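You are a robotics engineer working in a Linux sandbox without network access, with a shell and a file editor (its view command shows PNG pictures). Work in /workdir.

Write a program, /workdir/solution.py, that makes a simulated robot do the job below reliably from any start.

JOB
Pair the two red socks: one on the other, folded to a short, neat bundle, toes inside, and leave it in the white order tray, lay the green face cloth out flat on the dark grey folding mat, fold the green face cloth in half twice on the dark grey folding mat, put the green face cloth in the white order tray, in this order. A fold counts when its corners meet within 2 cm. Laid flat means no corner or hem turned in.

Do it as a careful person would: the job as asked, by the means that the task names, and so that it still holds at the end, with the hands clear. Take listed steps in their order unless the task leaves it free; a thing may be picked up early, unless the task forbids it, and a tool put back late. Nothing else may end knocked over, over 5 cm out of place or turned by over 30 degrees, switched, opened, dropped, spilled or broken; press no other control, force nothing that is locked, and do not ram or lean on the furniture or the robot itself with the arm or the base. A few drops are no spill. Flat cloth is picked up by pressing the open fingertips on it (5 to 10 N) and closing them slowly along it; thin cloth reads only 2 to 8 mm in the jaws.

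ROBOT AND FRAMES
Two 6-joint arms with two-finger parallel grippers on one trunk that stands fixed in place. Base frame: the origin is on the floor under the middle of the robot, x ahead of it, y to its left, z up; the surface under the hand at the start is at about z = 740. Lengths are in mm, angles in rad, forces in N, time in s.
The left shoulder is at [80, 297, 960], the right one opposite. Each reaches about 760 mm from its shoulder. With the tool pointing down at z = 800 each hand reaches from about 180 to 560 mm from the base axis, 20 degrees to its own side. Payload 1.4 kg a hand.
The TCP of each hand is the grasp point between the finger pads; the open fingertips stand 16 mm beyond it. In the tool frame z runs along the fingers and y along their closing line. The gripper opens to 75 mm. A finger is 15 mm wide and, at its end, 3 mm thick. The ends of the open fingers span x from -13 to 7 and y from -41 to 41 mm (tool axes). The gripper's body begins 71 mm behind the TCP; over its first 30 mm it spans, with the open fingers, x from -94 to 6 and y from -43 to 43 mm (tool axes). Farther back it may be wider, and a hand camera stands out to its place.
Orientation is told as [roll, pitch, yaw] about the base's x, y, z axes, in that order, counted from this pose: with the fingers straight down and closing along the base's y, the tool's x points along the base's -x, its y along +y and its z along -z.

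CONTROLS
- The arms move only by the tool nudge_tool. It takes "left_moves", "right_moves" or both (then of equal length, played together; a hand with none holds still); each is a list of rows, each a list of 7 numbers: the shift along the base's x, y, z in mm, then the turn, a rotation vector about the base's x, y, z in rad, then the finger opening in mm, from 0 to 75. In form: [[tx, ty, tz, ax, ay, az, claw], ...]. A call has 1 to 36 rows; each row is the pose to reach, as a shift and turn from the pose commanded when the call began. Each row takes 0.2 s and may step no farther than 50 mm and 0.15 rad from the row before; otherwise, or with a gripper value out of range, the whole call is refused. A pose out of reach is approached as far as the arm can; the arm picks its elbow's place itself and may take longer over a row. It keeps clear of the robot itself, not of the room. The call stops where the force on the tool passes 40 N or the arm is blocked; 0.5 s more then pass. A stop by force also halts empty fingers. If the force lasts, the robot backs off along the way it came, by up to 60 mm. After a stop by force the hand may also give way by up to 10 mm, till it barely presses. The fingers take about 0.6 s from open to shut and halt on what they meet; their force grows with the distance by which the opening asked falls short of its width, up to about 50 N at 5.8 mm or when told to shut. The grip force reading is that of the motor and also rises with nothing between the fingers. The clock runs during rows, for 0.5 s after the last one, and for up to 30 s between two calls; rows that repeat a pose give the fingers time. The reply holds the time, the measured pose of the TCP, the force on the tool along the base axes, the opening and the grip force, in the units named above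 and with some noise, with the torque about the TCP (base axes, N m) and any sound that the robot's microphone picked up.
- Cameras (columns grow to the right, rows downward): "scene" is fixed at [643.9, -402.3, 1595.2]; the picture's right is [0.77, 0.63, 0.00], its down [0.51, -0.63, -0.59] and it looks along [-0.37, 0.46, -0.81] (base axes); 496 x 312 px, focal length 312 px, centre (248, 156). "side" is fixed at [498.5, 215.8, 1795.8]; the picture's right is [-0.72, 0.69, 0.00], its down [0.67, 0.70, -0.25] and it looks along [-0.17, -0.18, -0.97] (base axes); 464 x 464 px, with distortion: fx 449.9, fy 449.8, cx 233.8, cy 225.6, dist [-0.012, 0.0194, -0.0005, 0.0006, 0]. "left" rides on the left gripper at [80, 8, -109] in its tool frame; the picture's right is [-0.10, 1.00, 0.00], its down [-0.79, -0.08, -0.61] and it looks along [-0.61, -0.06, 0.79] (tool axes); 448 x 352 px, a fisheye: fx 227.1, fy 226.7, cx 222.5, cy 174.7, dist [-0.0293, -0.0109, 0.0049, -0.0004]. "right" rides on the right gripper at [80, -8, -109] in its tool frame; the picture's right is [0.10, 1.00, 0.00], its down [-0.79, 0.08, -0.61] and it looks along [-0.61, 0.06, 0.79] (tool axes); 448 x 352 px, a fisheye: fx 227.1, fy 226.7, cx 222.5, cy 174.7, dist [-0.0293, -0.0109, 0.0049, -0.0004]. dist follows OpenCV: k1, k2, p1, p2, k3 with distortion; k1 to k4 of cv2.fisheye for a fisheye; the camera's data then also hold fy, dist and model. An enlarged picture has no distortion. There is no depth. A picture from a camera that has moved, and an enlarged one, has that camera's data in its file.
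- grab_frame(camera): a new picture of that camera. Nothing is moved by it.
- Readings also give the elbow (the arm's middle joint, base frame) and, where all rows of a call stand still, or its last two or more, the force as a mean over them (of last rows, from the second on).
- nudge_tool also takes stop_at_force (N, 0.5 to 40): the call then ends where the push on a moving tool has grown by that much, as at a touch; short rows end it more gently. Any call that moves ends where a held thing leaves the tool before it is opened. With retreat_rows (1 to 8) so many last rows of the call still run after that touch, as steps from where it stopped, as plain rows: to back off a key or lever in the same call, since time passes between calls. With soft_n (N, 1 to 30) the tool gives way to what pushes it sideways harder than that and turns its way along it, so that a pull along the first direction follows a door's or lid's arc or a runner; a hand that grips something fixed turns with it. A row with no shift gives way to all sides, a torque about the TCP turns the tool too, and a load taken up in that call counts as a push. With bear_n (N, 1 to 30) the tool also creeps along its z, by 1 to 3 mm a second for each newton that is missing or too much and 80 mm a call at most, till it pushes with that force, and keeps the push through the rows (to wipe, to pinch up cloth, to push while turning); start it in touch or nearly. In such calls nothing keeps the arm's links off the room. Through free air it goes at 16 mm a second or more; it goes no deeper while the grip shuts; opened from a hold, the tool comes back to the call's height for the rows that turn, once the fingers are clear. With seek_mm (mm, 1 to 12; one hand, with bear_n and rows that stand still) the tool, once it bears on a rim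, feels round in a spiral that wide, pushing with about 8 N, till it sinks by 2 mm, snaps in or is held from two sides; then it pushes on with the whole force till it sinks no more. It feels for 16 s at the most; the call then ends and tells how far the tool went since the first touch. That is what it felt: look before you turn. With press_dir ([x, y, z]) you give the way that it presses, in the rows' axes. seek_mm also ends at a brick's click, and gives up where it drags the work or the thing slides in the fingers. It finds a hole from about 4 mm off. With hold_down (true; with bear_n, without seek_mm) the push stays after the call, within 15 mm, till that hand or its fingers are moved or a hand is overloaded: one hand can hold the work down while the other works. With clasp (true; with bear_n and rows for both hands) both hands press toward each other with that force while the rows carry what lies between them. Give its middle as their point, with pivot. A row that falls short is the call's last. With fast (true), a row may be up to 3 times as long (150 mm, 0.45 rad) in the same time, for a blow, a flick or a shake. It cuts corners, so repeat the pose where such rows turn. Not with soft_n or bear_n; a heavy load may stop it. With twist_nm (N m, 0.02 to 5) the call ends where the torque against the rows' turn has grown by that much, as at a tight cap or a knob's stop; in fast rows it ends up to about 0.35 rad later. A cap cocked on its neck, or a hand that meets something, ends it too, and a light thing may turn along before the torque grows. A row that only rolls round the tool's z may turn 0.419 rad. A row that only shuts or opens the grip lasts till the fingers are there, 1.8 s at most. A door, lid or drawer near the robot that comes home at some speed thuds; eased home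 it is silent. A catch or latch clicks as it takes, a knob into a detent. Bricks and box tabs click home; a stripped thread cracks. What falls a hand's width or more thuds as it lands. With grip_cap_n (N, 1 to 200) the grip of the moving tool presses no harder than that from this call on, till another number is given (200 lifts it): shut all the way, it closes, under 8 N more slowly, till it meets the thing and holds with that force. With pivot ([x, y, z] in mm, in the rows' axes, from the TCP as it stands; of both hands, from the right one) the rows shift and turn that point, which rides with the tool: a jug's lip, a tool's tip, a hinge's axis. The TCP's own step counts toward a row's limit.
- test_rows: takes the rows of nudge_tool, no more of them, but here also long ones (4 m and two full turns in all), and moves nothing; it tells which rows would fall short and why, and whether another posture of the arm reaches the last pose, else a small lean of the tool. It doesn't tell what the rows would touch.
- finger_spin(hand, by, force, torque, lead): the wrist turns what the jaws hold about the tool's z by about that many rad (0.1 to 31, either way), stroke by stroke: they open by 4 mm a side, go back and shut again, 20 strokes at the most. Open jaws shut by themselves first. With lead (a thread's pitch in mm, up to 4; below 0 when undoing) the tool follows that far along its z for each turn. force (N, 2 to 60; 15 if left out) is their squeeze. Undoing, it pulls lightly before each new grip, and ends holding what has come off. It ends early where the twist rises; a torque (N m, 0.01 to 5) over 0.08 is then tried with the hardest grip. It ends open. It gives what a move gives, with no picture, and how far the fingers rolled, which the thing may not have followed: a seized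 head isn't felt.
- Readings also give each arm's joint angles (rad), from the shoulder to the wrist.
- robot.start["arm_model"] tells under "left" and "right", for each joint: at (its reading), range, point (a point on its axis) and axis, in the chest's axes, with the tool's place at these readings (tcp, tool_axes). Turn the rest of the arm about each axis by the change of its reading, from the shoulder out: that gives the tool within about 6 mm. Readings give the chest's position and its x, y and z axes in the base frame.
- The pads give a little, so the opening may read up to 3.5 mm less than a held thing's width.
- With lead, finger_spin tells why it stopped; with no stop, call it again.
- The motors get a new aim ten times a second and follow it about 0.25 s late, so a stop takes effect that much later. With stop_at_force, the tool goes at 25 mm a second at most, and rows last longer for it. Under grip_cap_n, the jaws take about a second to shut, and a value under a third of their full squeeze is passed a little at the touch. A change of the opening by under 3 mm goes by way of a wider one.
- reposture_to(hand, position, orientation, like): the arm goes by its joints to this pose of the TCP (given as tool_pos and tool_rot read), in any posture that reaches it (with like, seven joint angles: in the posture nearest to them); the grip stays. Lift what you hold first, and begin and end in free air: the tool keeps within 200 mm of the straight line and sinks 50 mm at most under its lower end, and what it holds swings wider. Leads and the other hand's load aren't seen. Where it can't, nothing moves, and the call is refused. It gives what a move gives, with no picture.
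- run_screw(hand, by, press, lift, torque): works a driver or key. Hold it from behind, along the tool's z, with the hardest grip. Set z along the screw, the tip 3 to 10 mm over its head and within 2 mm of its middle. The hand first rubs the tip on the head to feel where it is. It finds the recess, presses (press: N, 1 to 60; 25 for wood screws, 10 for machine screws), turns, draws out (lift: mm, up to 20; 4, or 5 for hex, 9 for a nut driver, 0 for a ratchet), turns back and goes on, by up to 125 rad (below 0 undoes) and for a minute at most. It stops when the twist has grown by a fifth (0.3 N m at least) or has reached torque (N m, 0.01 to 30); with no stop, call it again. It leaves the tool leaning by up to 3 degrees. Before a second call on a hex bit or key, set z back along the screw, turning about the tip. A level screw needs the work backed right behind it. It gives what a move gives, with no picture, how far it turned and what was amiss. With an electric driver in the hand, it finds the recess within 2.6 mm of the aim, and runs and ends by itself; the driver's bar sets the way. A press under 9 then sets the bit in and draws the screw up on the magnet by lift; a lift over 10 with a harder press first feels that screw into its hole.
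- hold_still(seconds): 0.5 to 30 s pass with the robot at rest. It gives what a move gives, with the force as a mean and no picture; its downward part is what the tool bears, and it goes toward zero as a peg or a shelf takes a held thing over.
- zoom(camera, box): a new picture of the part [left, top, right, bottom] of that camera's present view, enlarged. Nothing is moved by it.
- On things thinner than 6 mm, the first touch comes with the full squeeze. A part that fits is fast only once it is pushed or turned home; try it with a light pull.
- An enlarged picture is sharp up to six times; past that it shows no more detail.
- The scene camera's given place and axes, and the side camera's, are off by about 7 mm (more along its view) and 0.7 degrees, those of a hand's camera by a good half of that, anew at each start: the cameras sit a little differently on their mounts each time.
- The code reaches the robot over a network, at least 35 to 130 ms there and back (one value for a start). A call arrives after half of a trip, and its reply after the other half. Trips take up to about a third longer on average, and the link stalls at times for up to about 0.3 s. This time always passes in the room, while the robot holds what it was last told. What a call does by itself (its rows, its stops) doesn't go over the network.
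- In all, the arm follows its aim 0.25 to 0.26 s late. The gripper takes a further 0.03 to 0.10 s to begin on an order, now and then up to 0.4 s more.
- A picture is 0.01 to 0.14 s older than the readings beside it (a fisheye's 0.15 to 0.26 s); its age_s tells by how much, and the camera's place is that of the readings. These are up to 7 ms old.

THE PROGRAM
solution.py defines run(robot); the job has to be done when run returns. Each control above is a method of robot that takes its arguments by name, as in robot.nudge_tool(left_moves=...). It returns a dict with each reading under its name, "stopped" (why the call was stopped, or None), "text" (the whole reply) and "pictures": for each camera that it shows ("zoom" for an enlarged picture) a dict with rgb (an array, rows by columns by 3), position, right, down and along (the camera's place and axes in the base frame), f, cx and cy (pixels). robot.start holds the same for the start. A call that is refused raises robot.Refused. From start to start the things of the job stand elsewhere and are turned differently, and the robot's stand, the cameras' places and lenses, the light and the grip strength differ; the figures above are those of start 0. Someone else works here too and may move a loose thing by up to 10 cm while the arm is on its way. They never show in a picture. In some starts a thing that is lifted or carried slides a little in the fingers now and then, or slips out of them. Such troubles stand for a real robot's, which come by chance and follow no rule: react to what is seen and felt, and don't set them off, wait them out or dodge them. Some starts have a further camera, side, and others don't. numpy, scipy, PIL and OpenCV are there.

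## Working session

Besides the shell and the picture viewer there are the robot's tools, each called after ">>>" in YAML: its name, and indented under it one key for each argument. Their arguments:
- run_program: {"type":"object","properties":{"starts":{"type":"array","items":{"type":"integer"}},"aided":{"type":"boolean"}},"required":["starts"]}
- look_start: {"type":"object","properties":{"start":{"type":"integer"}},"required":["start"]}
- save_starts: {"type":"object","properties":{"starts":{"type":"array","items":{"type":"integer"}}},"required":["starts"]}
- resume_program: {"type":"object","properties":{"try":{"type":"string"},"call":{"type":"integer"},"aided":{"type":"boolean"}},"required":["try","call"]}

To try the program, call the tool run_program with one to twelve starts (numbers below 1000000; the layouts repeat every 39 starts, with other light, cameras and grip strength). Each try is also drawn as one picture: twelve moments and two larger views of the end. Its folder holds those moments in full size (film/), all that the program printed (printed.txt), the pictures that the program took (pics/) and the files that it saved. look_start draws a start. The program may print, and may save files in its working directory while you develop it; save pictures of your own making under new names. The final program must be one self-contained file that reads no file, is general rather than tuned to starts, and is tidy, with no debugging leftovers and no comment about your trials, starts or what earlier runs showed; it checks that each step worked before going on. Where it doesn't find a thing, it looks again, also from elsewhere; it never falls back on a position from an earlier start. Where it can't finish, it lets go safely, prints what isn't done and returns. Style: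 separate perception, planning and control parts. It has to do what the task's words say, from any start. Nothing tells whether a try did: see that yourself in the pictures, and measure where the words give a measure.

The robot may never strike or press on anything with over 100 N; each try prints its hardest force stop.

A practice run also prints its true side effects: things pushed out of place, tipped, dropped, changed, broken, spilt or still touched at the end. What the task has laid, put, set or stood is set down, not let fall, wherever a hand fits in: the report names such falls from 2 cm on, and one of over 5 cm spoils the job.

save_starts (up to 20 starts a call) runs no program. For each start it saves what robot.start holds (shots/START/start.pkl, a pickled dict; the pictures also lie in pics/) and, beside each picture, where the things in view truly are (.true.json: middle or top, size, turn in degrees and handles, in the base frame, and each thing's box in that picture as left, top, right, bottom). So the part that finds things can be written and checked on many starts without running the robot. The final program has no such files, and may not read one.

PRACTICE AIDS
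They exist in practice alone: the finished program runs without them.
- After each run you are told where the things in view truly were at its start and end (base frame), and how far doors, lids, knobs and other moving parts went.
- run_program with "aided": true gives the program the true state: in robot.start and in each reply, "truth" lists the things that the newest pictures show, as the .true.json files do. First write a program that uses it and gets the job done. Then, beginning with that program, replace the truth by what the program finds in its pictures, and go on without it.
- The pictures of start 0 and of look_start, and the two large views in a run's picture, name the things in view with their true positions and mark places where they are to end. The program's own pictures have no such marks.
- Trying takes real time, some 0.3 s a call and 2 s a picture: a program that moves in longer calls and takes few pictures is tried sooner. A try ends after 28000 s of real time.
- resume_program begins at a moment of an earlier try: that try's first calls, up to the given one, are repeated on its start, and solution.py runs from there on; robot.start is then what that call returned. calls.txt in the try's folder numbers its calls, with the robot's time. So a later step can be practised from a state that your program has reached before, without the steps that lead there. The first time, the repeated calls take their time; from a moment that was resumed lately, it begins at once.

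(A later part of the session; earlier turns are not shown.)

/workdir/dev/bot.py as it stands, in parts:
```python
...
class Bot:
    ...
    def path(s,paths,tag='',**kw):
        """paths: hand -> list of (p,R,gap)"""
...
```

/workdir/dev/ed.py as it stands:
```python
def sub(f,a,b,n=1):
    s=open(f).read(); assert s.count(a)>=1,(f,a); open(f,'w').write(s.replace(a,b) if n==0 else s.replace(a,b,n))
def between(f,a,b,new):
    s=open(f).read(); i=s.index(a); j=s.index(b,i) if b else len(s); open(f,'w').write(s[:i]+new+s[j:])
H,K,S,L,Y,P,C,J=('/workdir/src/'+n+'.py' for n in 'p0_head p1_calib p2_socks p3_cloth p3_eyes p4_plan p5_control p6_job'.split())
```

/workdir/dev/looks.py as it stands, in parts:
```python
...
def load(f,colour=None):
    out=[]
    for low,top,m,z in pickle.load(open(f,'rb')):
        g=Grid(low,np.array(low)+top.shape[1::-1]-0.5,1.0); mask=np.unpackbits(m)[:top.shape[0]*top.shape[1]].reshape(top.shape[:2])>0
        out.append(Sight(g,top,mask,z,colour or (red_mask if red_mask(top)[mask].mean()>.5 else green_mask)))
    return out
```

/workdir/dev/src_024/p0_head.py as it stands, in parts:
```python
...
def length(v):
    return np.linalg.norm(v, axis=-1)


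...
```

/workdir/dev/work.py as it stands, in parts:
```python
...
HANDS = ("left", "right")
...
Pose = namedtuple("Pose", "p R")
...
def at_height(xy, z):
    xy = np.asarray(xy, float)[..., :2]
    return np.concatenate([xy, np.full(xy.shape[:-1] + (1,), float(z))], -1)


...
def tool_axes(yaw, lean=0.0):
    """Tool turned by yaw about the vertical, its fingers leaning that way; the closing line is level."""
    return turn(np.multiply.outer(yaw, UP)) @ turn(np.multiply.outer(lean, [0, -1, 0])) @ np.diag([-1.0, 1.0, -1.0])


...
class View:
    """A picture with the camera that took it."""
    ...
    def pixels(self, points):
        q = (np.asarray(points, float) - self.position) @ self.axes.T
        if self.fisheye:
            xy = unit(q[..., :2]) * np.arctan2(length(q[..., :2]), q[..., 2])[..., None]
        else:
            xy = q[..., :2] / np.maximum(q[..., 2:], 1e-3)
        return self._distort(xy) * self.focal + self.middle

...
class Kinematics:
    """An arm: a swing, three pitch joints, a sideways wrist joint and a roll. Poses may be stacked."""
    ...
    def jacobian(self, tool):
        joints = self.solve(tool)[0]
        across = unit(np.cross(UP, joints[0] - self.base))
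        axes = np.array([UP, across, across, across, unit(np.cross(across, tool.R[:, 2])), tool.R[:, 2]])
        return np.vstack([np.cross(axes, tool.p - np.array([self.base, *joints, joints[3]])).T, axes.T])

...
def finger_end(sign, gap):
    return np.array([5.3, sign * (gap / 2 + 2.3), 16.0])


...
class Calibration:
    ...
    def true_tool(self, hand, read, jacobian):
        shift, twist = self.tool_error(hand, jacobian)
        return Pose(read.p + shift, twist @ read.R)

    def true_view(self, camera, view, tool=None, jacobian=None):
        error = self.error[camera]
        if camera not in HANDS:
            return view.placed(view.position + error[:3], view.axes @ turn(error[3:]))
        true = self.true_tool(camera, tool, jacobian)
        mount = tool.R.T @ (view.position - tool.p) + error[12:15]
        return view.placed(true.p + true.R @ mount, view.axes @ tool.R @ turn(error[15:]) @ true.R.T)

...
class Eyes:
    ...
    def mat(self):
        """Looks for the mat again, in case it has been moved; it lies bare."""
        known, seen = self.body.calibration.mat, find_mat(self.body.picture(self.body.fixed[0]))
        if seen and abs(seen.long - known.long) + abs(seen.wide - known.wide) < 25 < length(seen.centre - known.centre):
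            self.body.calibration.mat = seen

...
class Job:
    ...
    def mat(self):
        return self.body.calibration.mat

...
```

View /workdir/dev/m1.png

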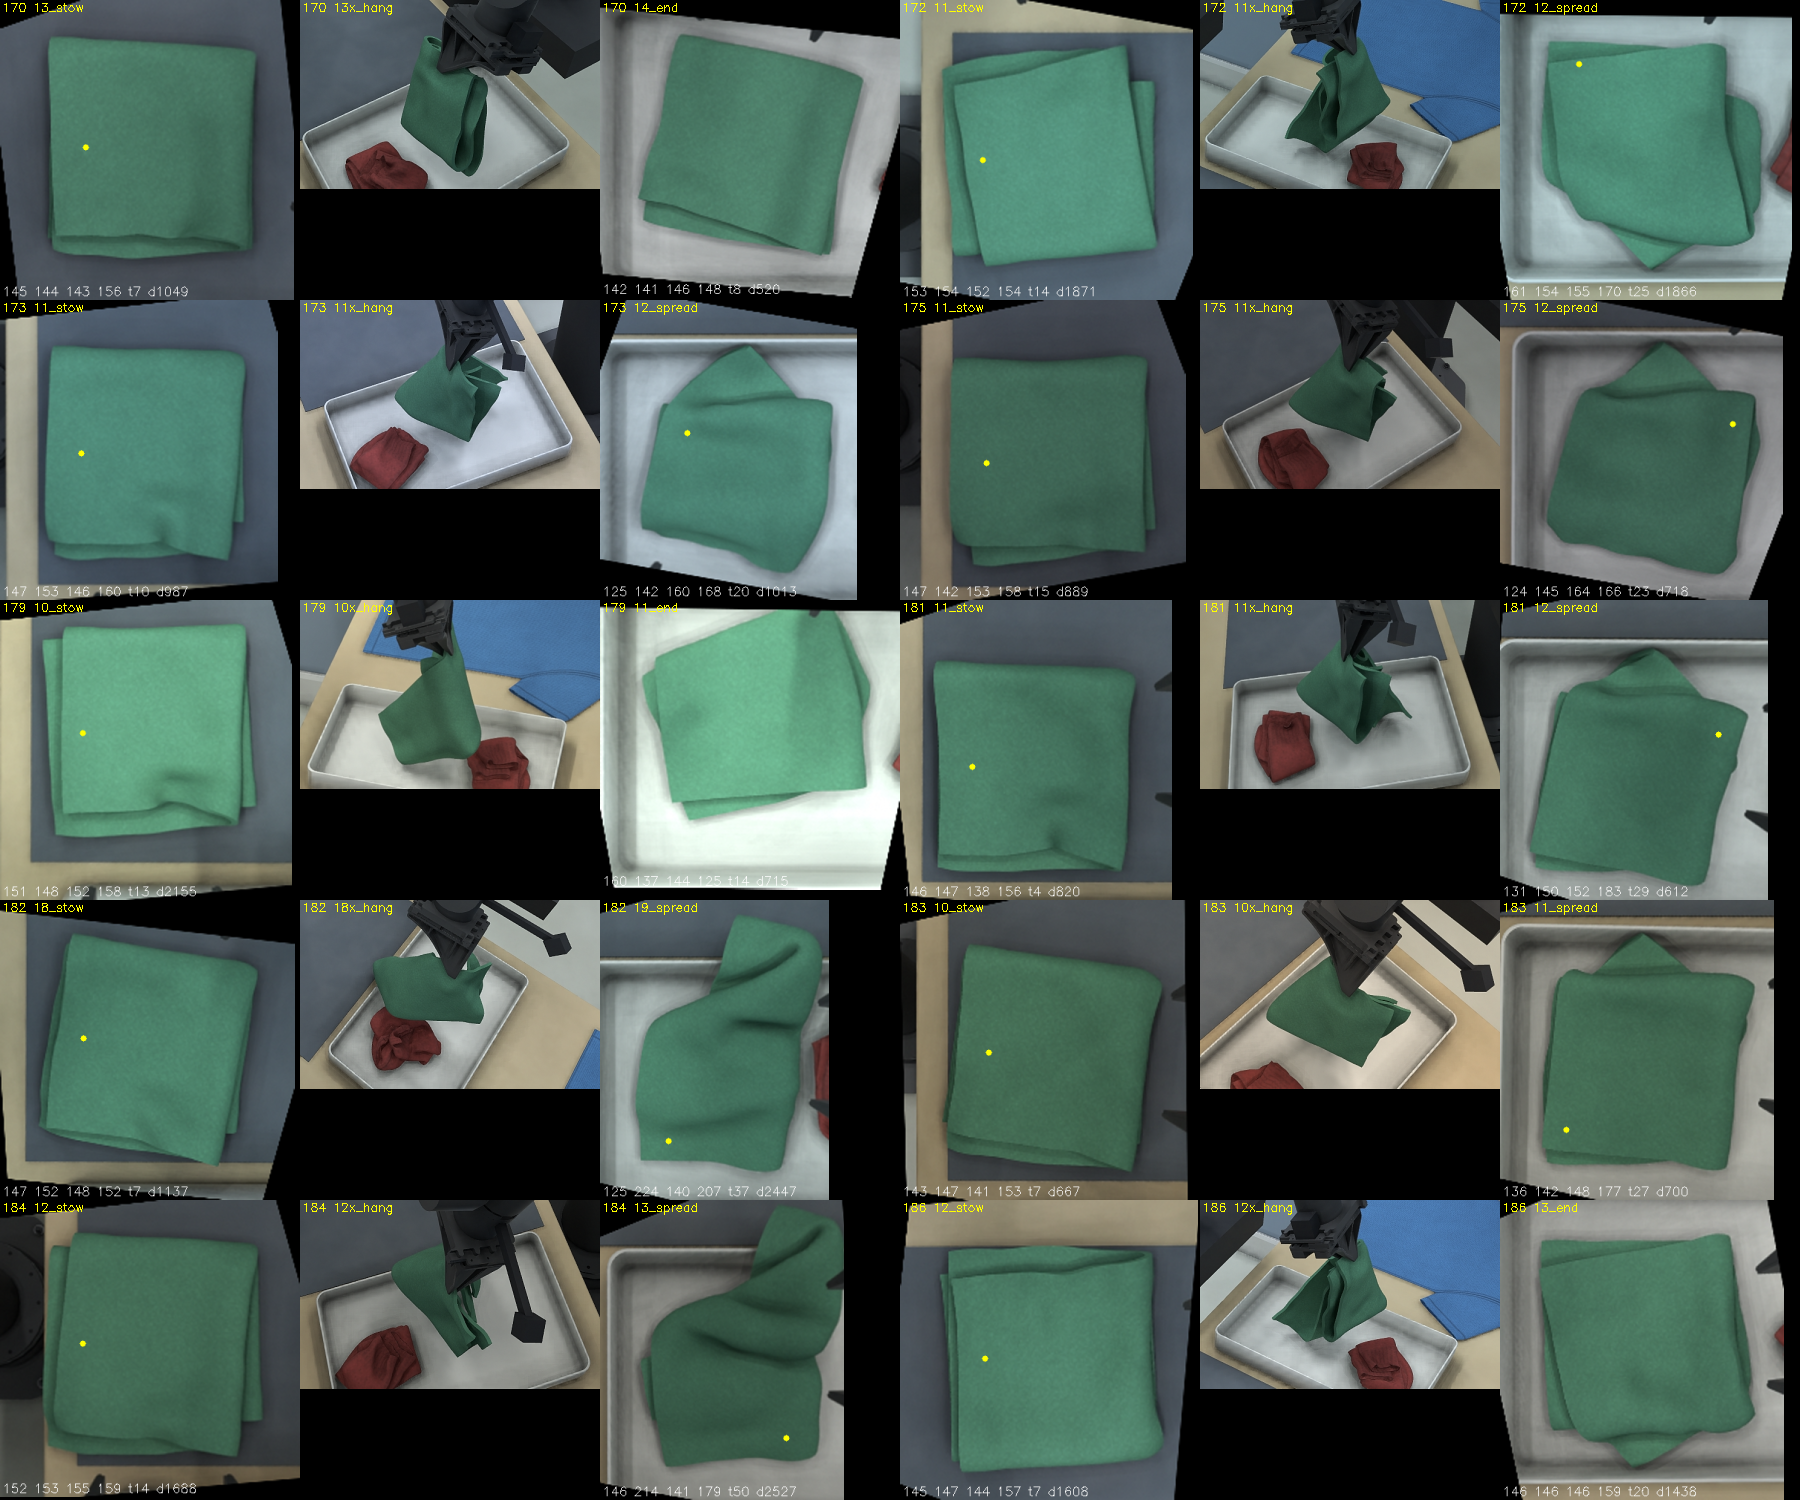

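```bash
cd /workdir; for s in 170 173 181 184; do echo "--- $s"; awk '/== DO stow/{n++} n==2' runs/024_start$s/log.txt | head -12 | cut -c1-170; done; echo; grep -h -B1 -A1 "SETBACK the fabric is not where" runs/024_*/log.txt | grep drift | head -30 | tr '\n' ';'
```

```text
--- 170
== DO stow 0.7 l[307.9 174.2]y85l-8>[278. 420.]y85 edges l[281.9 173.8]>[252. 420.]
#243 [356|1384] nudge  L16 [288.6 174.2 816.6] Fz=2.0 g=38.7/0
drift [-1.5 -4.4] 0.011
#245 [357|1386] nudge  L3 [288.4 169.4 766.9] Fz=2.6 g=38.7/0
#246 [358|1388] nudge  L2 [294.2 168.5 752.5] Fz=8.1 g=38.6/0
close_in l [ 0.9 -2.1 20.5] > [ 6.6 -3.   6.1]
#247 [359|1390] nudge  L2 [294.3 167.4 749.6] Fz=13.7 g=38.7/0
#248 [361|1396] nudge {'grip_cap_n': 200} L7 [313.9 162.2 752.8] Fz=16.1 g=8.6/50
#249 [362|1400] nudge {'grip_cap_n': 45} L2 [315.7 162.  754.4] Fz=12.4 g=8.3/51
#250 [363|1405] nudge  L3 [319.  162.3 775.9] Fz=-3.0 g=8.0/51
#251 [367|1419] nudge  L18 [391.9 417.3 933.2] Fz=-0.4 g=7.5/50
tray_shift [0. 0. 0.]
--- 173
== DO stow 0.4 l[336.6  94.5]y-90l4>[384.  317.7]y-90 edges l[310.6  94.6]>[358.  318.1]
#227 [363|979] nudge  L17 [316.2  93.2 821.5] Fz=1.5 g=38.3/0
drift [4.4 0. ] 0.007
#229 [364|980] nudge  L3 [320.2  93.  773.2] Fz=2.8 g=38.3/0
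#230 [365|982] nudge  L2 [323.9  92.2 748.8] Fz=3.3 g=38.3/0
close_in l [-1.9 -1.5 27. ] > [ 1.8 -2.3  2.6]
#231 [366|984] nudge  L2 [324.1  92.1 745.5] Fz=9.7 g=38.3/0
#232 [368|990] nudge {'grip_cap_n': 200} L7 [350.4  94.  748.2] Fz=13.1 g=9.0/23
#233 [369|993] nudge {'grip_cap_n': 45} L2 [356.   91.7 752.2] Fz=9.0 g=6.2/51
#234 [371|998] nudge  L4 [358.   95.3 767.9] Fz=-3.7 g=6.0/49
#235 [375|1010] nudge  L18 [500.8 317.  930.8] Fz=0.3 g=5.9/48
tray_shift [0. 0. 0.]
--- 181
== DO stow 0.5 l[296.5 206.9]y-85l4>[340. 412.]y-85 edges l[270.5 206.7]>[314. 412.]
#226 [337|946] nudge  L16 [276.1 204.8 823.6] Fz=1.1 g=38.4/0
drift [ 6.7 -2.2] 0.004
#228 [338|948] nudge  L3 [283.  200.4 772.8] Fz=2.5 g=38.4/0
#229 [339|949] nudge  L2 [284.2 203.4 747.9] Fz=5.9 g=38.4/0
close_in l [-1.2 -2.6 26.5] > [-0.   0.4  1.6]
#230 [340|952] nudge  L2 [286.3 203.6 745.8] Fz=10.8 g=38.4/0
#231 [342|958] nudge {'grip_cap_n': 200} L7 [315.7 209.5 747.8] Fz=13.4 g=7.6/22
#232 [343|962] nudge {'grip_cap_n': 45} L2 [317.6 209.1 748.6] Fz=8.5 g=6.5/48
#233 [344|965] nudge  L3 [321.9 212.9 770.7] Fz=-3.3 g=6.4/46
#234 [348|976] nudge  L17 [448.3 411.2 926.6] Fz=-1.7 g=6.4/46
tray_shift [0. 0. 0.]
--- 184
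== DO stow 0.4 l[312.9 105.4]y-90l4>[388. 314.]y-90 edges l[286.9 104.8]>[362. 314.]
#233 [343|978] nudge  L17 [292.3 104.9 822.4] Fz=0.8 g=38.7/0
drift [ 5.9 -2.2] 0.012
#235 [344|979] nudge  L3 [297.5 102.  770.4] Fz=2.3 g=38.7/0
#236 [345|980] nudge  L2 [301.1 100.2 749.7] Fz=5.3 g=38.7/0
close_in l [-2.4 -1.2 24.2] > [ 1.2 -3.   3.6]
#237 [346|982] nudge  L2 [301.5 100.4 746.7] Fz=7.6 g=38.9/0
#238 [348|987] nudge {'grip_cap_n': 200} L7 [327.5 104.9 748.4] Fz=11.9 g=6.4/15
#239 [349|990] nudge {'grip_cap_n': 45} L2 [329.2 105.4 749.6] Fz=6.3 g=4.8/46
#240 [350|994] nudge  L3 [329.8 108.2 769.1] Fz=-4.2 g=4.7/46
#241 [355|1005] nudge  L19 [506.7 316.8 943.2] Fz=-2.3 g=4.1/45
tray_shift [0. 0. 0.]

drift [-3.7  1.5] 0.007;drift [-3.7  2.2] 0.009;drift [14.8  5.2] 0.014;drift [ 3.7 17. ] 0.028;drift [11.1 15.6] 0.024;drift [17.   8.1] 0.030;drift [-0.7 19.3] 0.102;drift [ 1.5 19.3] 0.018;drift [-0.7  0. ] 0.004;drift [-3.   0.7] 0.005;drift [14.8  5.2] 0.029;drift [6.7 3. ] 0.007;drift [0.7 3. ] 0.010;drift [15.6  2.2] 0.013;drift [3.  0.7] 0.003;drift [3.  0.7] 0.005;drift [ 1.5 -0.7] 0.006;drift [3.7 0.7] 0.005;drift [ 11.1 -12.6] 0.028;
```

```bash
cd /workdir; for s in 170 174 182 184 185; do echo "--- $s"; grep -E "== DO|STOP|out of reach" runs/024_start$s/log.txt | grep -B1 -E "^#.*(STOP|out of reach)" | cut -c1-330; done
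```

```text
--- 170
== DO f1 0.8 l[532.  243.7]y-85l12>[296.4 232.1]y-85 r[543.3  -8. ]y80l40>[308.3 -16.5]y80 edges l[556.  244.7]>[272.5 231. ] r[567.3  -6.9]>[284.3 -17.5]
#176 [255|1266] nudge  L3 [549.7 233.4 743.8] Fz=0.9 g=33.2/0 R3 [557.7  -8.6 746.1] Fz=0.6 g=33.3/0 STOP stopped in row 3 (right hand): the force on the tool passed its limit at 40 N (the reading
--- 174
== DO drag -0.8 l[ 458.1 -179.7]y-10l36>[440.  117.3]y10 edges l[ 460.9 -155.8]>[435.  140.7]
#116 [171|703] nudge {'grip_cap_n': 200} L7 [ 479.1 -182.1  745.4] Fz=7.3 g=4.3/3 !left hand out of reach, : row 6 (row 6: the arm is stretched; short by 5.0 mm and 0.0 rad)
--
== DO drag -0.9 l[ 465.9 -143.8]y-25l28>[442.6 117.8]y10 edges l[ 475.5 -121.8]>[438.3 141.4]
#166 [241|799] nudge {'grip_cap_n': 200} L7 [ 475.4 -132.6  742.6] Fz=12.9 g=0.0/43 !left hand out of reach, : row 7 (row 7: the arm is stretched; short by 5.0 mm and 0.0 rad)
--
== DO drag -0.7 l[ 502.9 -143. ]y-35l36>[441.2 117.5]y10 edges l[ 516.  -122.9]>[436.5 141.1]
#179 [260|825] nudge {'grip_cap_n': 200} L7 [ 507.6 -140.3  743.8] Fz=-0.3 g=18.6/0 STOP stopped in row 3 (left hand): the force on the tool passed its limit at 40 N (the readings
--
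== DO lay_out 0.8 l[578.5 108.3]y15l16>[334.2 151.7]y75 r[378.7  11.4]y105l4>[333.4 -94.3]y120 edges l[572.2 131.5]>[310.2 151.7] r[355.4   5.5]>[309.4 -94.3]
#259 [387|1020] nudge {'grip_cap_n': 200} L7 [593.9 115.8 741.5] Fz=2.5 g=5.0/3 R7 [375.4  18.6 745.4] Fz=3.3 g=5.6/8 STOP stopped in row 7 (left hand): the held thing left the tool; the commanded pose is now the  !left hand out of reach, : row 6 (row 6: the arm can't take that pose from this posture; short by 5.0 mm and 0.0 rad
#262 [392|1030] nudge  R20 [374.5  17.1 819.7] Fz=-1.3 g=44.5/0 !right hand out of reach,: row 3 (row 3: the arm would meet the other arm; short by 20.0 mm and 0.0 rad)
--- 182
== DO drag -0.8 l[ 406.  -127.5]y-20l16>[410.7 170.6]y5 edges l[ 414.4 -105. ]>[408.1 194.5]
#160 [223|837] nudge  L4 [ 414.9 -140.8  757.4] Fz=-0.6 g=0.0/44 STOP stopped in row 4 (left hand): the held thing left the tool; the commanded pose is now the 
--
== DO f1 0.7 l[518.8 219.7]y-90l4>[289.2 208.8]y-90 r[534.1 -31.1]y80l36>[299.  -35.1]y80 edges l[542.8 220.5]>[265.2 208. ] r[558.1 -30.3]>[275.  -35.8]
#250 [353|1014] nudge  L17 [ 355.2  282.4 1013.9] Fz=-3.6 g=39.8/0 !left hand out of reach, : row 9 (row 9: joint 4 at its end (1 is at the shoulder); short by 19.0 mm and 0.087 rad)
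--
== DO spread -0.3 l[340.3 413.4]y-85l-4>[294.7  79.8]y-85 edges l[316.3 413.4]>[270.7  79.7]
#355 [511|1277] nudge  L26 [ 560.8   81.  1088.8] Fz=-2.5 g=3.8/59 !left hand out of reach, : w 25 (row 25: the arm can't take that pose from this posture; short by 5.0 mm and 0.0 rad)
--- 184
== DO lay_out 0.0 l[585.4  95.1]y20l20>[333.7 153.1]y75 r[373.9 -28.2]y90l16>[334.  -92.9]y115 edges l[576.6 117.4]>[309.7 153.1] r[350.1 -31.1]>[310.  -92.9]
#332 [507|1231] nudge {'grip_cap_n': 200} L7 [613.7  93.6 750.9] Fz=9.2 g=9.3/9 R7 [375.4 -24.4 744.4] Fz=10.9 g=8.9/3 !left hand out of reach, : row 5 (row 5: the arm can't take that pose from this posture; short by 4.0 mm and 0.0 rad)
--- 185
== DO f1 2.4 l[576.9  41. ]y-65l32>[346.6  46.7]y-70 r[ 578.8 -201.1]y80l32>[ 349.8 -198.7]y80 edges l[600.9  40.5]>[322.6  47.1] r[ 602.8 -201.5]>[ 325.8 -198.3]
#329 [504|1170] nudge  L3 [581.4  35.7 756.3] Fz=0.6 g=0.3/0 R3 [ 581.7 -197.4  758.7] Fz=-0.4 g=2.2/60 STOP stopped in row 3 (left hand): the held thing left the tool; the commanded pose is now the 
```

```bash
cd /workdir; awk '/== DO f1/{n++} n>=1 && n<=4' runs/024_start185/log.txt | cut -c1-200 | head -60; echo; awk '/== DO f1/{n++} n>=1 && n<=2' runs/024_start170/log.txt | cut -c1-400 | grep -v "^#.*L[0-9][0-9]"| head -30
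```

```text
== DO f1 1.8 l[564.1  45.2]y-60l32>[338.1  50.2]y-65 r[ 559.6 -201. ]y75l28>[ 330.7 -191.2]y75 edges l[588.1  44.5]>[314.1  51. ] r[ 583.6 -201.8]>[ 306.7 -190.5]
#176 [264|898] nudge  L17 [572.7  58.7 804.8] Fz=-0.4 g=33.2/0 R17 [ 573.6 -207.8  815.8] Fz=-1.1 g=32.8/0
drift [-19.3   5.9] 0.191
drift [3.  0.7] 0.003
SETBACK the fabric is not where it was
#179 [266|901] nudge  L1 [576.3  56.7 808.4] Fz=-0.1 g=40.2/0 R1 [ 575.9 -207.6  819.9] Fz=-0.9 g=39.6/0
#180 [270|903] nudge  L16 [258.  495.5 932.8] Fz=-2.1 g=40.2/0 R16 [ 262.6 -499.8  936.6] Fz=0.3 g=39.6/0
== LOOK 11 call 183 274 279 274 273 t4 d23 m2 y-2 at [445.8 -75.1] tray [500. 214.]
#185 [276|910] nudge  R17 [ 384.  -157.6 1060.3] Fz=-1.3 g=39.6/0
#188 [280|913] nudge  R16 [ 262.4 -495.9  941.3] Fz=2.4 g=39.6/0
== ABOVE 277 278 274 274 t3 d0 at [448.3 -74.3] off [2.6 0.8]
== DO f1 1.8 l[564.   45.2]y-60l32>[338.2  50.5]y-65 r[ 559.7 -201. ]y75l28>[ 330.5 -191.3]y75 edges l[588.   44.4]>[314.2  51.3] r[ 583.7 -201.8]>[ 306.5 -190.5]
#189 [286|919] nudge  L17 [570.8  61.6 800.2] Fz=-0.5 g=33.7/0 R17 [ 576.9 -208.   820.1] Fz=-0.8 g=32.6/0
drift [-19.3  13.3] 0.156
drift [2.2 0. ] 0.004
#192 [288|921] nudge  L3 [582.   55.7 779.5] Fz=1.8 g=33.7/0 R3 [ 582.1 -207.1  779.5] Fz=1.8 g=32.6/0
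#193 [288|922] nudge  L2 [575.9  55.5 747.2] Fz=2.0 g=33.7/0 R2 [ 577.2 -206.2  747.5] Fz=1.6 g=32.6/0
close_in l [ 3.7  2.2 33.2] > [-2.4  2.   0.9] r [ 4.3 -1.8 33.2] > [-0.7 -0.9  1.2]
#194 [289|924] nudge  L2 [579.5  52.3 743.2] Fz=8.4 g=33.7/0 R2 [ 575.7 -206.8  738.3] Fz=8.1 g=32.6/0
#195 [291|928] nudge {'grip_cap_n': 200} L7 [569.4  41.9 743.2] Fz=10.5 g=0.0/46 R7 [ 568.7 -201.5  738.9] Fz=9.0 g=2.4/38
#196 [292|930] nudge {'grip_cap_n': 45} L2 [569.8  40.6 744.1] Fz=2.5 g=0.0/46 R2 [ 567.3 -198.5  741.8] Fz=1.9 g=2.2/37
#197 [294|932] nudge  L3 [571.4  38.2 768.1] Fz=-0.8 g=0.0/46 R3 [ 561.6 -197.3  769.5] Fz=0.2 g=2.1/37
#198 [295|934] nudge  L2 [570.9  41.5 765.4] Fz=0.0 g=0.0/46 R2 [ 575.  -197.9  760.5] Fz=0.5 g=2.1/37
close_in l [-5.3 -6.4 12. ] > [-5.7 -3.1  9.3] r [-13.4   3.3  15.7] > [0.1 2.7 6.7]
#199 [296|936] nudge  L5 [566.5  60.8 799.4] Fz=0.1 g=29.8/0 R5 [ 572.8 -218.9  793.9] Fz=-1.7 g=30.5/0
#200 [301|939] nudge  L16 [261.  496.6 935.1] Fz=-2.2 g=40.3/0 R16 [ 263.6 -502.7  938.8] Fz=1.4 g=40.4/0
SETBACK the fabric is not in the fingers
#201 [301|939] nudge  L1 [260.9 496.9 936.1] Fz=-2.1 g=40.3/0 R1 [ 262.9 -501.6  938.8] Fz=-0.6 g=40.4/0
#202 [303|940] nudge  L4 [260.6 496.9 936.3] Fz=-1.9 g=40.3/0 R4 [ 263.  -501.5  938.7] Fz=1.3 g=40.4/0
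== LOOK 12 call 205 276 273 278 279 t4 d17 m9 y-2 at [454.3 -76.1] tray [500. 214.]
#207 [309|947] nudge  R17 [ 377.5 -162.5 1062.5] Fz=-1.5 g=40.4/0
#210 [313|951] nudge  R16 [ 263.3 -496.9  944.1] Fz=2.1 g=40.4/0
== ABOVE 278 273 278 279 t3 d0 at [457.1 -75.6] off [2.8 0.6]
== DO f1 2.4 l[576.   39.4]y-65l32>[346.1  53.1]y-70 r[ 569.1 -201.2]y80l24>[ 338.8 -193.9]y80 edges l[600.   38.3]>[322.1  54.1] r[ 593.  -202.3]>[ 314.9 -192.8]
#211 [319|956] nudge  L17 [586.1  49.  801.3] Fz=-0.1 g=33.1/0 R17 [ 581.2 -207.3  816.2] Fz=-1.0 g=32.9/0
drift [-19.3   7.4] 0.195
drift [3.  0.7] 0.005
SETBACK the fabric is not where it was
#214 [320|958] nudge  L1 [587.   48.9 809.7] Fz=-1.2 g=39.9/0 R1 [ 582.3 -206.9  816.8] Fz=-0.6 g=40.0/0
#215 [324|959] nudge  L16 [259.7 494.5 936.3] Fz=-2.5 g=39.9/0 R16 [ 263.8 -500.1  932.3] Fz=-1.7 g=40.0/0
== LOOK 13 call 218 276 273 278 279 t4 d15 m9 y-2 at [454.3 -76.1] tray [500. 214.]
#220 [330|966] nudge  R17 [ 378.3 -163.8 1061.8] Fz=-0.2 g=40.0/0
#223 [334|969] nudge  R16 [ 262.3 -498.2  944. ] Fz=2.2 g=40.0/0
== ABOVE 278 273 278 279 t3 d0 at [457.  -75.6] off [2.7 0.5]
== DO f1 2.3 l[575.9  39.4]y-65l32>[345.9  53. ]y-70 r[ 569.1 -201.2]y80l24>[ 338.8 -194. ]y80 edges l[599.9  38.3]>[321.9  54.1] r[ 593.  -202.3]>[ 314.9 -192.9]
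#224 [341|974] nudge  L17 [587.3  51.  813.1] Fz=0.7 g=33.1/0 R17 [ 577.7 -207.6  815.3] Fz=-1.3 g=33.8/0
drift [-19.3  13.3] 0.170
drift [5.2 2.2] 0.006
#227 [342|976] nudge  L3 [593.7  47.6 778. ] Fz=3.0 g=33.1/0 R3 [ 593.3 -204.2  777.8] Fz=2.2 g=33.8/0
#228 [343|977] nudge  L2 [591.2  47.2 752.3] Fz=2.4 g=33.1/0 R2 [ 592.2 -203.4  746.5] Fz=2.1 g=33.8/0
close_in l [ 2.8  1.2 32.6] > [0.3 0.9 6.9] r [ 2.8 -2.4 33. ] > [ 1.7 -1.6  1.8]
#229 [344|979] nudge  L3 [589.3  46.2 743.7] Fz=9.9 g=33.1/0 R3 [ 591.1 -202.9  738.5] Fz=7.9 g=33.6/0
#230 [346|983] nudge {'grip_cap_n': 200} L7 [584.3  36.4 742.8] Fz=9.3 g=1.8/1 R7 [ 581.2 -199.2  738.8] Fz=9.3 g=2.5/61
#231 [347|986] nudge {'grip_cap_n': 45} L2 [584.8  34.2 743.8] Fz=1.3 g=0.4/47 R2 [ 580.  -197.9  741.7] Fz=2.4 g=2.5/60
#232 [349|989] nudge  L4 [581.6  34.  762.1] Fz=-2.5 g=0.4/46 R4 [ 577.  -197.1  774.4] Fz=-0.1 g=2.5/59
#233 [350|990] nudge  L2 [592.4  32.3 773.9] Fz=0.7 g=0.4/46 R2 [ 585.  -197.7  752.8] Fz=1.4 g=2.5/60
close_in l [-10.4  -3.6   6.3] > [ 0.4 -5.4 18. ] r [-10.9   2.1  20.8] > [-2.9  1.5 -0.9]
#234 [351|992] nudge  L5 [579.8  56.7 794.8] Fz=-1.1 g=30.2/0 R5 [ 579.6 -219.1  781.7] Fz=-1.3 g=30.1/0
#235 [356|995] nudge  L17 [258.5 494.  934.9] Fz=-3.4 g=39.9/0 R17 [ 263.1 -499.8  935.4] Fz=0.7 g=40.2/0
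SETBACK the fabric is not in the fingers

== DO f1 0.8 l[531.9 243.6]y-85l12>[296.5 231.9]y-85 r[543.6  -8. ]y80l40>[308.4 -16.5]y80 edges l[555.8 244.7]>[272.5 230.9] r[567.6  -7. ]>[284.4 -17.5]
drift [ 19.3 -16.3] 0.032
drift [-3.7  1.5] 0.007
SETBACK the fabric is not where it was
#161 [232|1243] nudge  L1 [545.4 247.9 817.4] Fz=-1.8 g=39.4/0 R1 [562.1 -12.3 825.2] Fz=-0.8 g=39.9/0
== LOOK 9 call 165 281 281 283 280 t5 d0 m1 y2 at [418.7 113.1] tray [392. 420.]
== ABOVE 283 284 284 281 t3 d0 at [420.1 112.8] off [ 1.4 -0.3]
== DO f1 0.8 l[532.  243.7]y-85l12>[296.4 232.1]y-85 r[543.3  -8. ]y80l40>[308.3 -16.5]y80 edges l[556.  244.7]>[272.5 231. ] r[567.3  -6.9]>[284.3 -17.5]
drift [ 19.3 -19.3] 0.054
drift [-3.7  2.2] 0.007
#174 [253|1262] nudge  L3 [577.6 229.5 772.8] Fz=-0.7 g=33.3/0 R3 [551.1 -16.  756.9] Fz=-1.4 g=33.3/0
#175 [254|1264] nudge  L2 [541.2 233.7 737.5] Fz=2.0 g=33.0/0 R2 [566.7  -4.4 769.1] Fz=1.2 g=33.3/0
close_in l [ 9.9  3.6 28. ] > [-26.5   7.8  -7.3] r [-4.8 -7.4  9.5] > [10.8  4.3 21.7]
#176 [255|1266] nudge  L3 [549.7 233.4 743.8] Fz=0.9 g=33.2/0 R3 [557.7  -8.6 746.1] Fz=0.6 g=33.3/0 STOP stopped in row 3 (right hand): the force on the tool passed its limit at 40 N (the reading
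SETBACK stopped in row 3 (right hand): the force on the tool passed its limit at 40 N (the readings are from after the stop); the commanded pose is now the measured one
#177 [256|1268] nudge  L1 [547.9 233.4 745.8] Fz=0.9 g=40.3/0 R1 [555.1  -8.1 747. ] Fz=1.6 g=40.1/0
== LOOK 10 call 181 280 281 283 280 t6 d0 m1 y2 at [418.3 113.1] tray [392. 420.]
== ABOVE 282 284 283 281 t3 d0 at [419.8 112.8] off [ 1.5 -0.3]
```

```bash
cd /workdir; cat > /tmp/r.py <<'E'
import sys; sys.path.insert(0,'/workdir/dev')
from work import *
import pickle
np.set_printoptions(precision=2,suppress=True,linewidth=200)
run,n,a,b=sys.argv[1:5]
rec=pickle.load(open(f'/workdir/runs/{run}_start{n}/rec.pkl','rb'))
cal=pickle.load(open(f'/workdir/dev/cal_{n}.pkl','rb'))[0]
for h in HANDS: print(h,'err deg',np.degrees(cal.error[h][:6]),cal.error[h][6:9],np.degrees(cal.error[h][9:12]),cal.error[h][12:15],np.degrees(cal.error[h][15:]))
print(cal.mat)
for k,name,kw,r in rec:
    if int(a)<=k<=int(b):
        for h in HANDS:
            if h+'_moves' in kw: print(k,h[0],np.array(kw[h+'_moves'][-1]),'pos',np.array(r[h+'_tool_pos']),'q',np.array(r[h+'_joint angles']),'F',np.array(r[h+'_contact_force']))
E
python /tmp/r.py 024 170 171 176; python /tmp/r.py 024 185 189 195; ls runs/024_start170/pics | sed -n '60,75p'; grep -n "" runs/024_start170/calls.txt | sed -n '156,162p' | cut -c1-150
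```

```text
left err deg [-0.11  0.31 -0.13  4.68 -0.15 -0.26] [ 7.81  2.73 -2.9 ] [0.06 0.63 0.1 ] [ 1.73  2.94 -3.76] [ 0.04 -0.41  0.08]
right err deg [ 0.16  0.27 -0.06  0.39 -0.43 -2.2 ] [-2.28 -0.29 -0.57] [-0.19  0.15  0.11] [-0.34 -1.64  3.22] [-0.15  0.02  0.01]
Rect(x=np.float64(393.2580455941106), y=np.float64(132.65001614722522), yaw=np.float64(0.00023757693005623865), long=np.float64(393.5813364230366), wide=np.float64(332.1860947521935))
171 l [ 292.64 -269.01 -120.66   -0.16   -0.08   -1.49   33.  ] pos [565.5 244.5 841.2] q [ 0.12  1.07  0.    0.75  1.27  1.36 -1.35] F [-11.5   0.6  -1.6]
171 r [ 298.32  480.75 -123.36    0.54   -0.5     1.31   33.  ] pos [565.5 -22.2 834.3] q [ 0.39  1.23  0.    0.53  1.02  0.98 -0.81] F [-4.1 -1.3 -0.1]
174 l [ 19.14 -19.85 -50.99  -0.01  -0.02  -0.    33.  ] pos [590.8 224.7 795.4] q [ 0.15  1.22  0.    0.62  1.19  1.35 -1.34] F [-12.4   2.1  -0.7]
174 r [ -3.53   2.32 -48.64   0.    -0.    -0.    33.  ] pos [555.5 -24.5 774.2] q [ 0.39  1.24  0.    0.75  0.83  0.98 -0.81] F [ 6.5  2.  -1.4]
175 l [ -9.88  -3.81 -28.01  -0.     0.    -0.    33.  ] pos [556.4 228.5 757.4] q [ 0.15  1.22  0.    0.79  1.15  1.36 -1.32] F [9.1 0.9 2. ]
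175 r [ 4.83  7.46 -9.49  0.   -0.   -0.   33.  ] pos [570.3 -13.2 786.3] q [ 0.4   1.26  0.    0.67  0.82  0.98 -0.81] F [-12.   -5.1   1.2]
176 l [-13.29   1.91 -24.55   0.01   0.06  -0.    33.  ] pos [564.2 228.3 764.7] q [ 0.15  1.18  0.    0.83  1.1   1.36 -1.31] F [-4.7  0.3  0.9]
176 r [-15.42  -8.85 -37.12  -0.05   0.07  -0.    33.  ] pos [562.1 -17.1 763.4] q [ 0.4   1.32  0.    0.63  0.86  0.98 -0.81] F [ 2.9 -0.3  0.6]
left err deg [-0.31 -0.06 -0.36 -4.27  0.61 -1.47] [-10.48  -0.27  -0.84] [ 0.03 -0.42 -0.26] [-1.42 -1.98  0.27] [-0.13  0.01 -0.  ]
right err deg [-0.8   0.67 -0.06  2.77 -1.35  1.98] [ 9.01  0.29 -1.62] [-0.19  0.26 -0.33] [ 0.31 -4.09  1.28] [ 0.04  0.13 -0.07]
Rect(x=np.float64(498.37416452762415), y=np.float64(-71.45055915077694), yaw=np.float64(-0.009241637227795974), long=np.float64(386.74570874769523), wide=np.float64(326.2461397387776))
189 l [ 315.52 -421.26 -131.66   -0.34   -0.46   -0.97   33.  ] pos [564.4  78.4 811.6] q [ 0.35  1.23  0.    0.56  1.08  1.22 -0.61] F [12.9 -4.3 -0.5]
189 r [ 317.15  303.37 -120.56    0.36   -0.31    1.29   33.  ] pos [ 581.6 -208.4  843.2] q [ 0.11  1.1   0.    0.7   1.19  1.14 -1.19] F [-10.4  -0.2  -0.8]
192 l [ -0.08   0.01 -49.66   0.01   0.02  -0.    33.  ] pos [575.1  72.9 790. ] q [ 0.35  1.26  0.    0.6   0.97  1.22 -0.6 ] F [ 1.7 -0.4  1.8]
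192 r [  2.76   0.09 -49.67  -0.     0.     0.    33.  ] pos [ 587.1 -207.4  802.8] q [ 0.11  1.14  0.    0.78  1.06  1.13 -1.19] F [-1.2  0.3  1.8]
193 l [ -3.85  -2.06 -33.25   0.    -0.    -0.    33.  ] pos [569.   72.8 757.9] q [ 0.36  1.26  0.    0.72  0.85  1.21 -0.6 ] F [-5.4  2.4  2. ]
193 r [ -3.91   1.87 -33.21   0.    -0.    -0.    33.  ] pos [ 582.6 -206.5  770.7] q [ 0.11  1.16  0.    0.87  0.95  1.13 -1.19] F [ 1.  -0.4  1.6]
194 l [-16.34   7.52 -32.3    0.03   0.07  -0.    33.  ] pos [572.7  69.7 753.7] q [ 0.36  1.3   0.    0.67  0.87  1.2  -0.61] F [-10.2   4.1   8.4]
194 r [-16.    -3.09 -28.89  -0.02   0.07  -0.    33.  ] pos [ 581.2 -207.1  761.4] q [ 0.11  1.16  0.    0.9   0.93  1.13 -1.19] F [-7.8 -0.7  8.1]
195 l [-21.38 -12.17  -0.55   0.     0.     0.     0.  ] pos [562.4  60.  752.8] q [ 0.38  1.2   0.    0.89  0.71  1.2  -0.58] F [ 7.4  0.4 10.5]
195 r [-24.1    6.33   0.25   0.    -0.     0.     0.  ] pos [ 573.3 -202.3  762.4] q [ 0.12  1.06  0.    1.11  0.76  1.11 -1.19] F [ 7.8 -1.8  9. ]
068_side.png
069_zoom.json
069_zoom.png
070_zoom.json
070_zoom.png
073_left.json
073_left.png
074_zoom.json
074_zoom.png
078_left.json
078_left.png
092_side.json
092_side.png
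093_side.json
093_side.png
094_zoom.json
156:156 222.2 s zoom
157:157 226.2 s nudge_tool
158:158 230.8 s nudge_tool
159:159 230.9 s grab_frame
160:160 231.0 s grab_frame
161:161 232.3 s nudge_tool
162:162 236.3 s nudge_tool
```

```bash
cd /workdir; cat > dev/hov.py <<'E'
"""hov.py RUN start:call:hand ...: hand picture with the mat and the cloth outline projected"""
import sys; sys.path.insert(0,'/workdir/dev')
from work import *
import pickle,json,glob,re
from PIL import Image
def chains(n):
    st=pickle.load(open(f'/workdir/shots/{n%39}/start.pkl','rb')); return {h:Kinematics(st['arm_model'][h],np.array(st['chest position'])) for h in HANDS}
def load(run,n,call,h):
    d=f'/workdir/runs/{run}_start{n}'; j=json.load(open(f'{d}/pics/{call:03d}_{h}.json')); j['rgb']=np.array(Image.open(f'{d}/pics/{call:03d}_{h}.png').convert('RGB'))
    rec=pickle.load(open(d+'/rec.pkl','rb')); r=[x for x in rec if x[0]<call][-1][3]
    read=Pose(np.array(r[h+'_tool_pos']),Rotation.from_euler('xyz',r[h+'_tool_rot']).as_matrix()@tool_axes(0))
    cal=pickle.load(open(f'/workdir/dev/cal_{n}.pkl','rb'))[0]; J=chains(n)[h].jacobian(read)
    return View(j),cal,read,J,r
if __name__=='__main__':
  run=sys.argv[1]; out=[]
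  for a in sys.argv[2:]:
    n,call,h=a.split(':'); n,call=int(n),int(call); raw,cal,read,J,r=load(run,n,call,h); v=cal.true_view(h,raw,read,J)
    im=cv2.resize(np.ascontiguousarray(raw.rgb[...,::-1]),None,fx=2,fy=2,interpolation=cv2.INTER_CUBIC)
    c=cal.mat.corners; rim=np.concatenate([np.linspace(p,q,60) for p,q in zip(c,np.roll(c,1,0))])
    for vv,col in((v,(0,255,255)),(raw,(255,0,255))):
        for p in vv.pixels(at_height(rim,742)): cv2.circle(im,tuple(int(x) for x in (p*2+.5).round()),1,col,-1)
    t=cal.true_tool(h,read,J)
    for s in(-1,1): cv2.circle(im,tuple(int(x) for x in (v.pixels(t.p+t.R@finger_end(s,r[h+'_finger_gap']))*2+.5).round()),3,(0,0,255),-1)
    out.append(im)
  cv2.imwrite('/workdir/dev/m1.png',np.hstack(out))
E
ls runs/024_start185/pics | grep -E "19[01]_"; python dev/hov.py 024 170:159:left 185:190:left
```

```text
Traceback (most recent call last):
  File "/workdir/dev/hov.py", line 17, in <module>
    n,call,h=a.split(':'); n,call=int(n),int(call); raw,cal,read,J,r=load(run,n,call,h); v=cal.true_view(h,raw,read,J)
                                                                     ~~~~^^^^^^^^^^^^^^
  File "/workdir/dev/hov.py", line 9, in load
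    d=f'/workdir/runs/{run}_start{n}'; j=json.load(open(f'{d}/pics/{call:03d}_{h}.json')); j['rgb']=np.array(Image.open(f'{d}/pics/{call:03d}_{h}.png').convert('RGB'))
                                                   ~~~~^^^^^^^^^^^^^^^^^^^^^^^^^^^^^^^^^
FileNotFoundError: [Errno 2] No such file or directory: '/workdir/runs/024_start170/pics/159_left.json'
```

View /workdir/dev/m1.png

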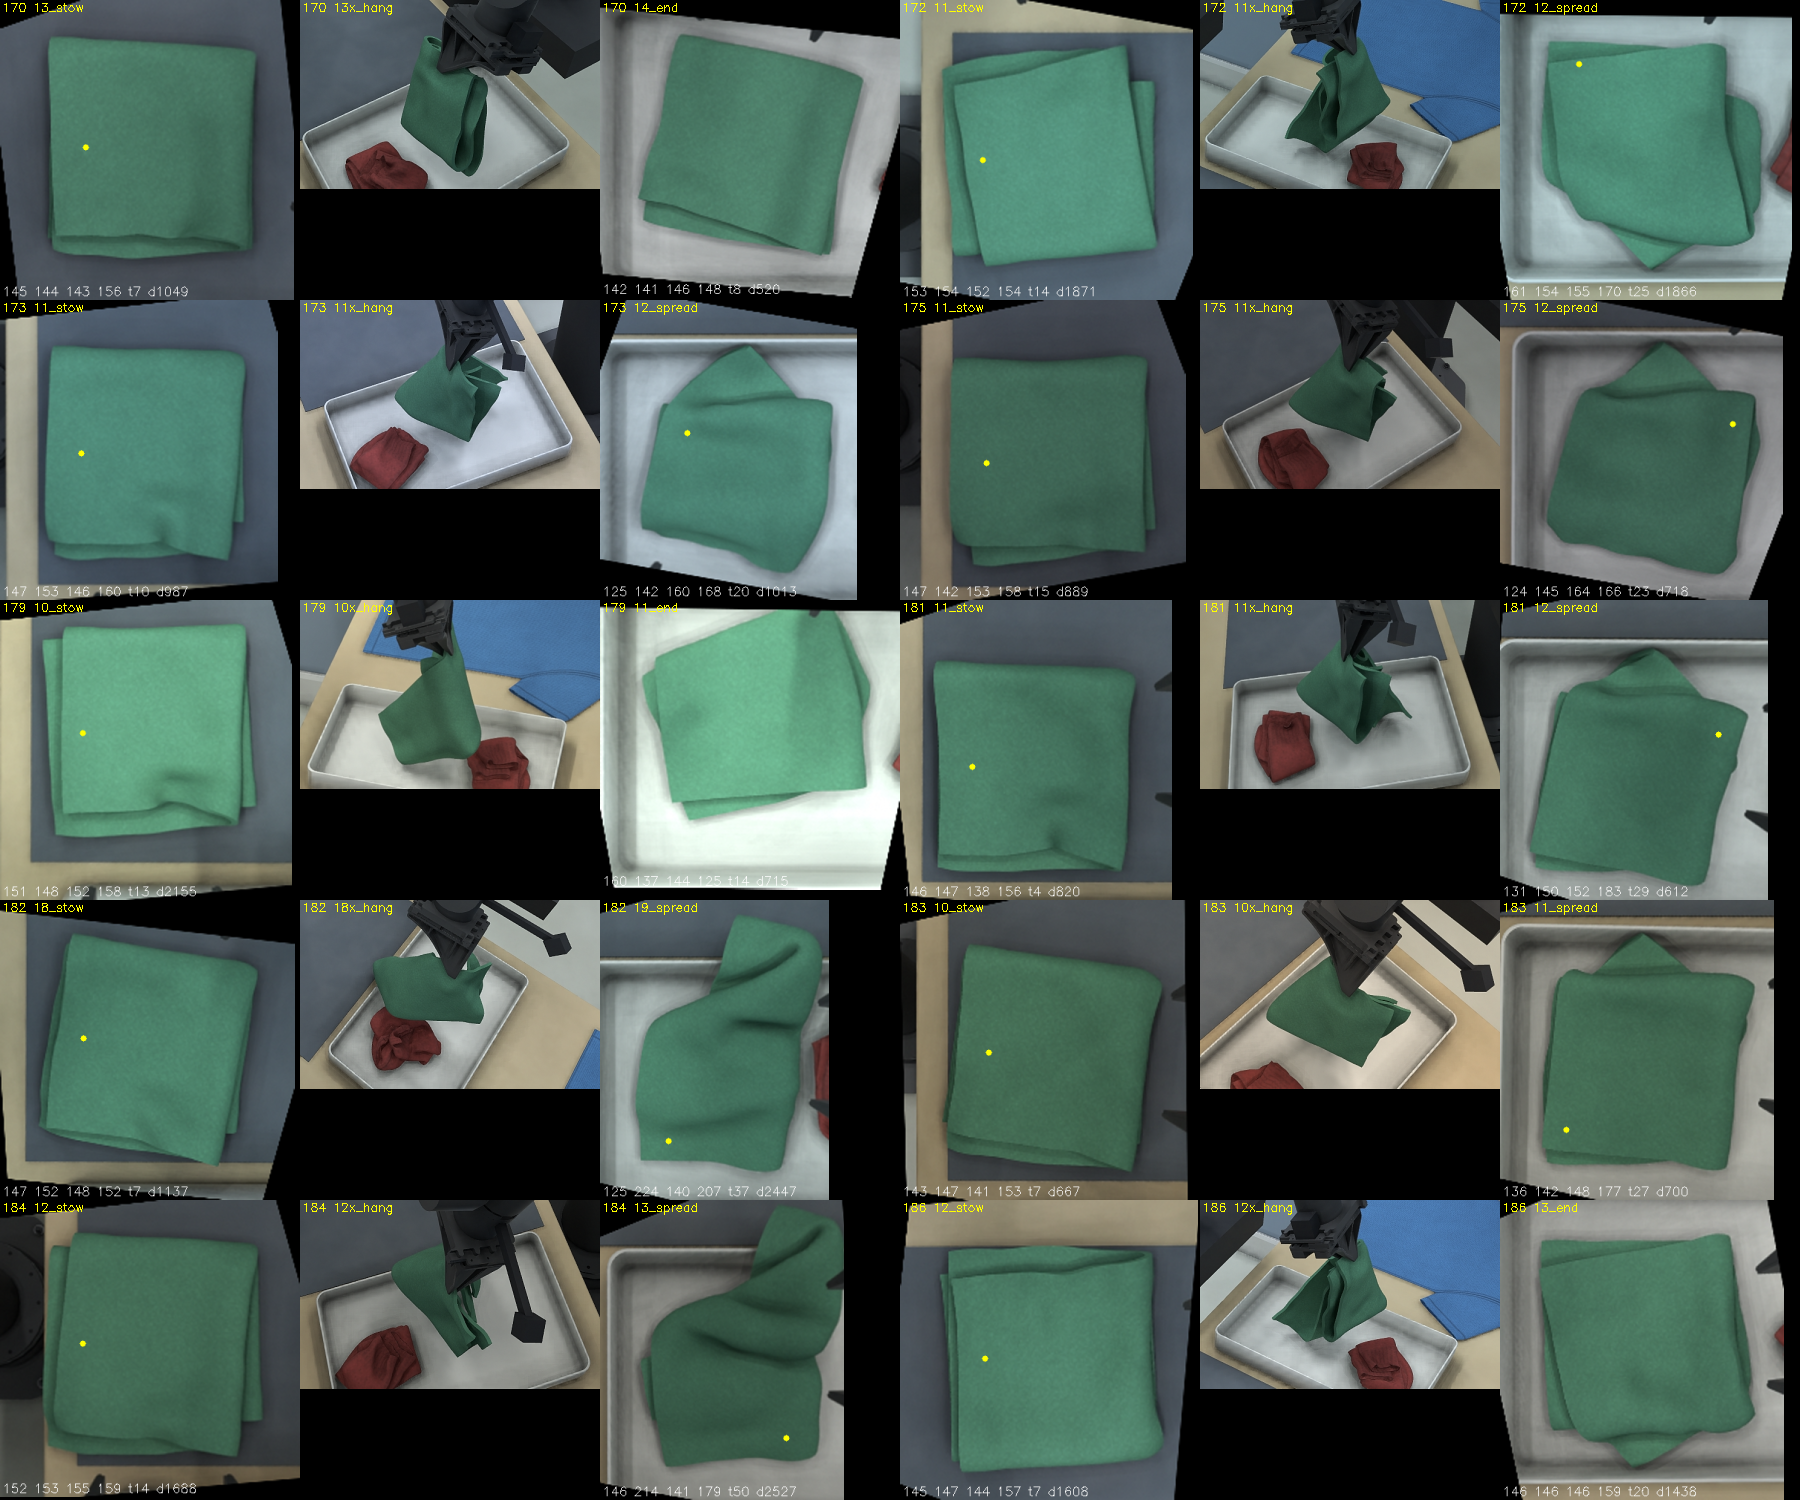

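```bash
cd /workdir; ls runs/024_start170/pics | grep png | tr '\n' ' '; echo; ls runs/024_start185/pics | grep png | tail -12 | tr '\n' ' '; ls runs/024_start185/film
```

```text
000_left.png 000_right.png 000_scene.png 000_side.png 002_side.png 003_zoom.png 004_zoom.png 007_left.png 008_right.png 010_left.png 011_right.png 014_left.png 015_right.png 017_left.png 018_right.png 021_side.png 022_side.png 023_zoom.png 024_zoom.png 027_left.png 028_right.png 042_side.png 043_side.png 044_zoom.png 045_zoom.png 048_left.png 049_zoom.png 053_left.png 067_side.png 068_side.png 069_zoom.png 070_zoom.png 073_left.png 074_zoom.png 078_left.png 092_side.png 093_side.png 094_zoom.png 095_zoom.png 097_left.png 099_zoom.png 103_left.png 112_side.png 113_zoom.png 120_side.png 121_side.png 122_zoom.png 123_zoom.png 125_left.png 126_zoom.png 129_side.png 130_side.png 131_side.png 132_zoom.png 133_zoom.png 135_left.png 148_side.png 149_side.png 150_zoom.png 151_zoom.png 154_left.png 155_zoom.png 158_left.png 159_right.png 179_side.png 180_side.png 181_zoom.png 182_zoom.png 184_left.png 185_zoom.png 189_left.png 190_right.png 193_side.png 194_side.png 195_zoom.png 196_zoom.png 198_left.png 199_zoom.png 203_left.png 204_right.png 211_side.png 212_side.png 213_zoom.png 214_zoom.png 216_left.png 217_zoom.png 221_left.png 222_right.png 225_side.png 226_side.png 227_zoom.png 228_zoom.png 230_left.png 231_zoom.png 235_left.png 236_right.png 250_side.png 251_side.png 252_zoom.png 253_zoom.png 255_left.png 256_zoom.png 260_left.png 272_side.png 273_side.png 274_zoom.png 275_zoom.png 277_left.png 278_zoom.png 281_left.png 290_side.png 291_zoom.png 297_side.png 298_side.png 299_zoom.png 300_zoom.png 302_left.png 303_zoom.png 
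338_right.png 339_zoom.png 342_left.png 343_right.png 346_scene.png 347_scene.png 348_zoom.png 349_zoom.png 351_right.png 352_zoom.png 355_left.png 356_right.png 00_0s.png
01_35s.png
02_96s.png
03_132s.png
04_181s.png
05_250s.png
06_286s.png
07_326s.png
08_379s.png
09_425s.png
10_482s.png
11_517s.png
```

```bash
cd /workdir; python - <<'E'
import sys; sys.path.insert(0,'/workdir/dev')
from ed import *
sub('/workdir/dev/hov.py',"r=[x for x in rec if x[0]<call][-1][3]","""r=min((x[3] for x in rec),key=lambda r:length(np.array(r[h+'_tool_pos'])+Rotation.from_euler('xyz',r[h+'_tool_rot']).as_matrix()@tool_axes(0)@[80,8*SIDE[h],-109]-j['position']))""")
E
python dev/hov.py 024 170:158:left 185:355:left && echo ok
```

```text
ok
```

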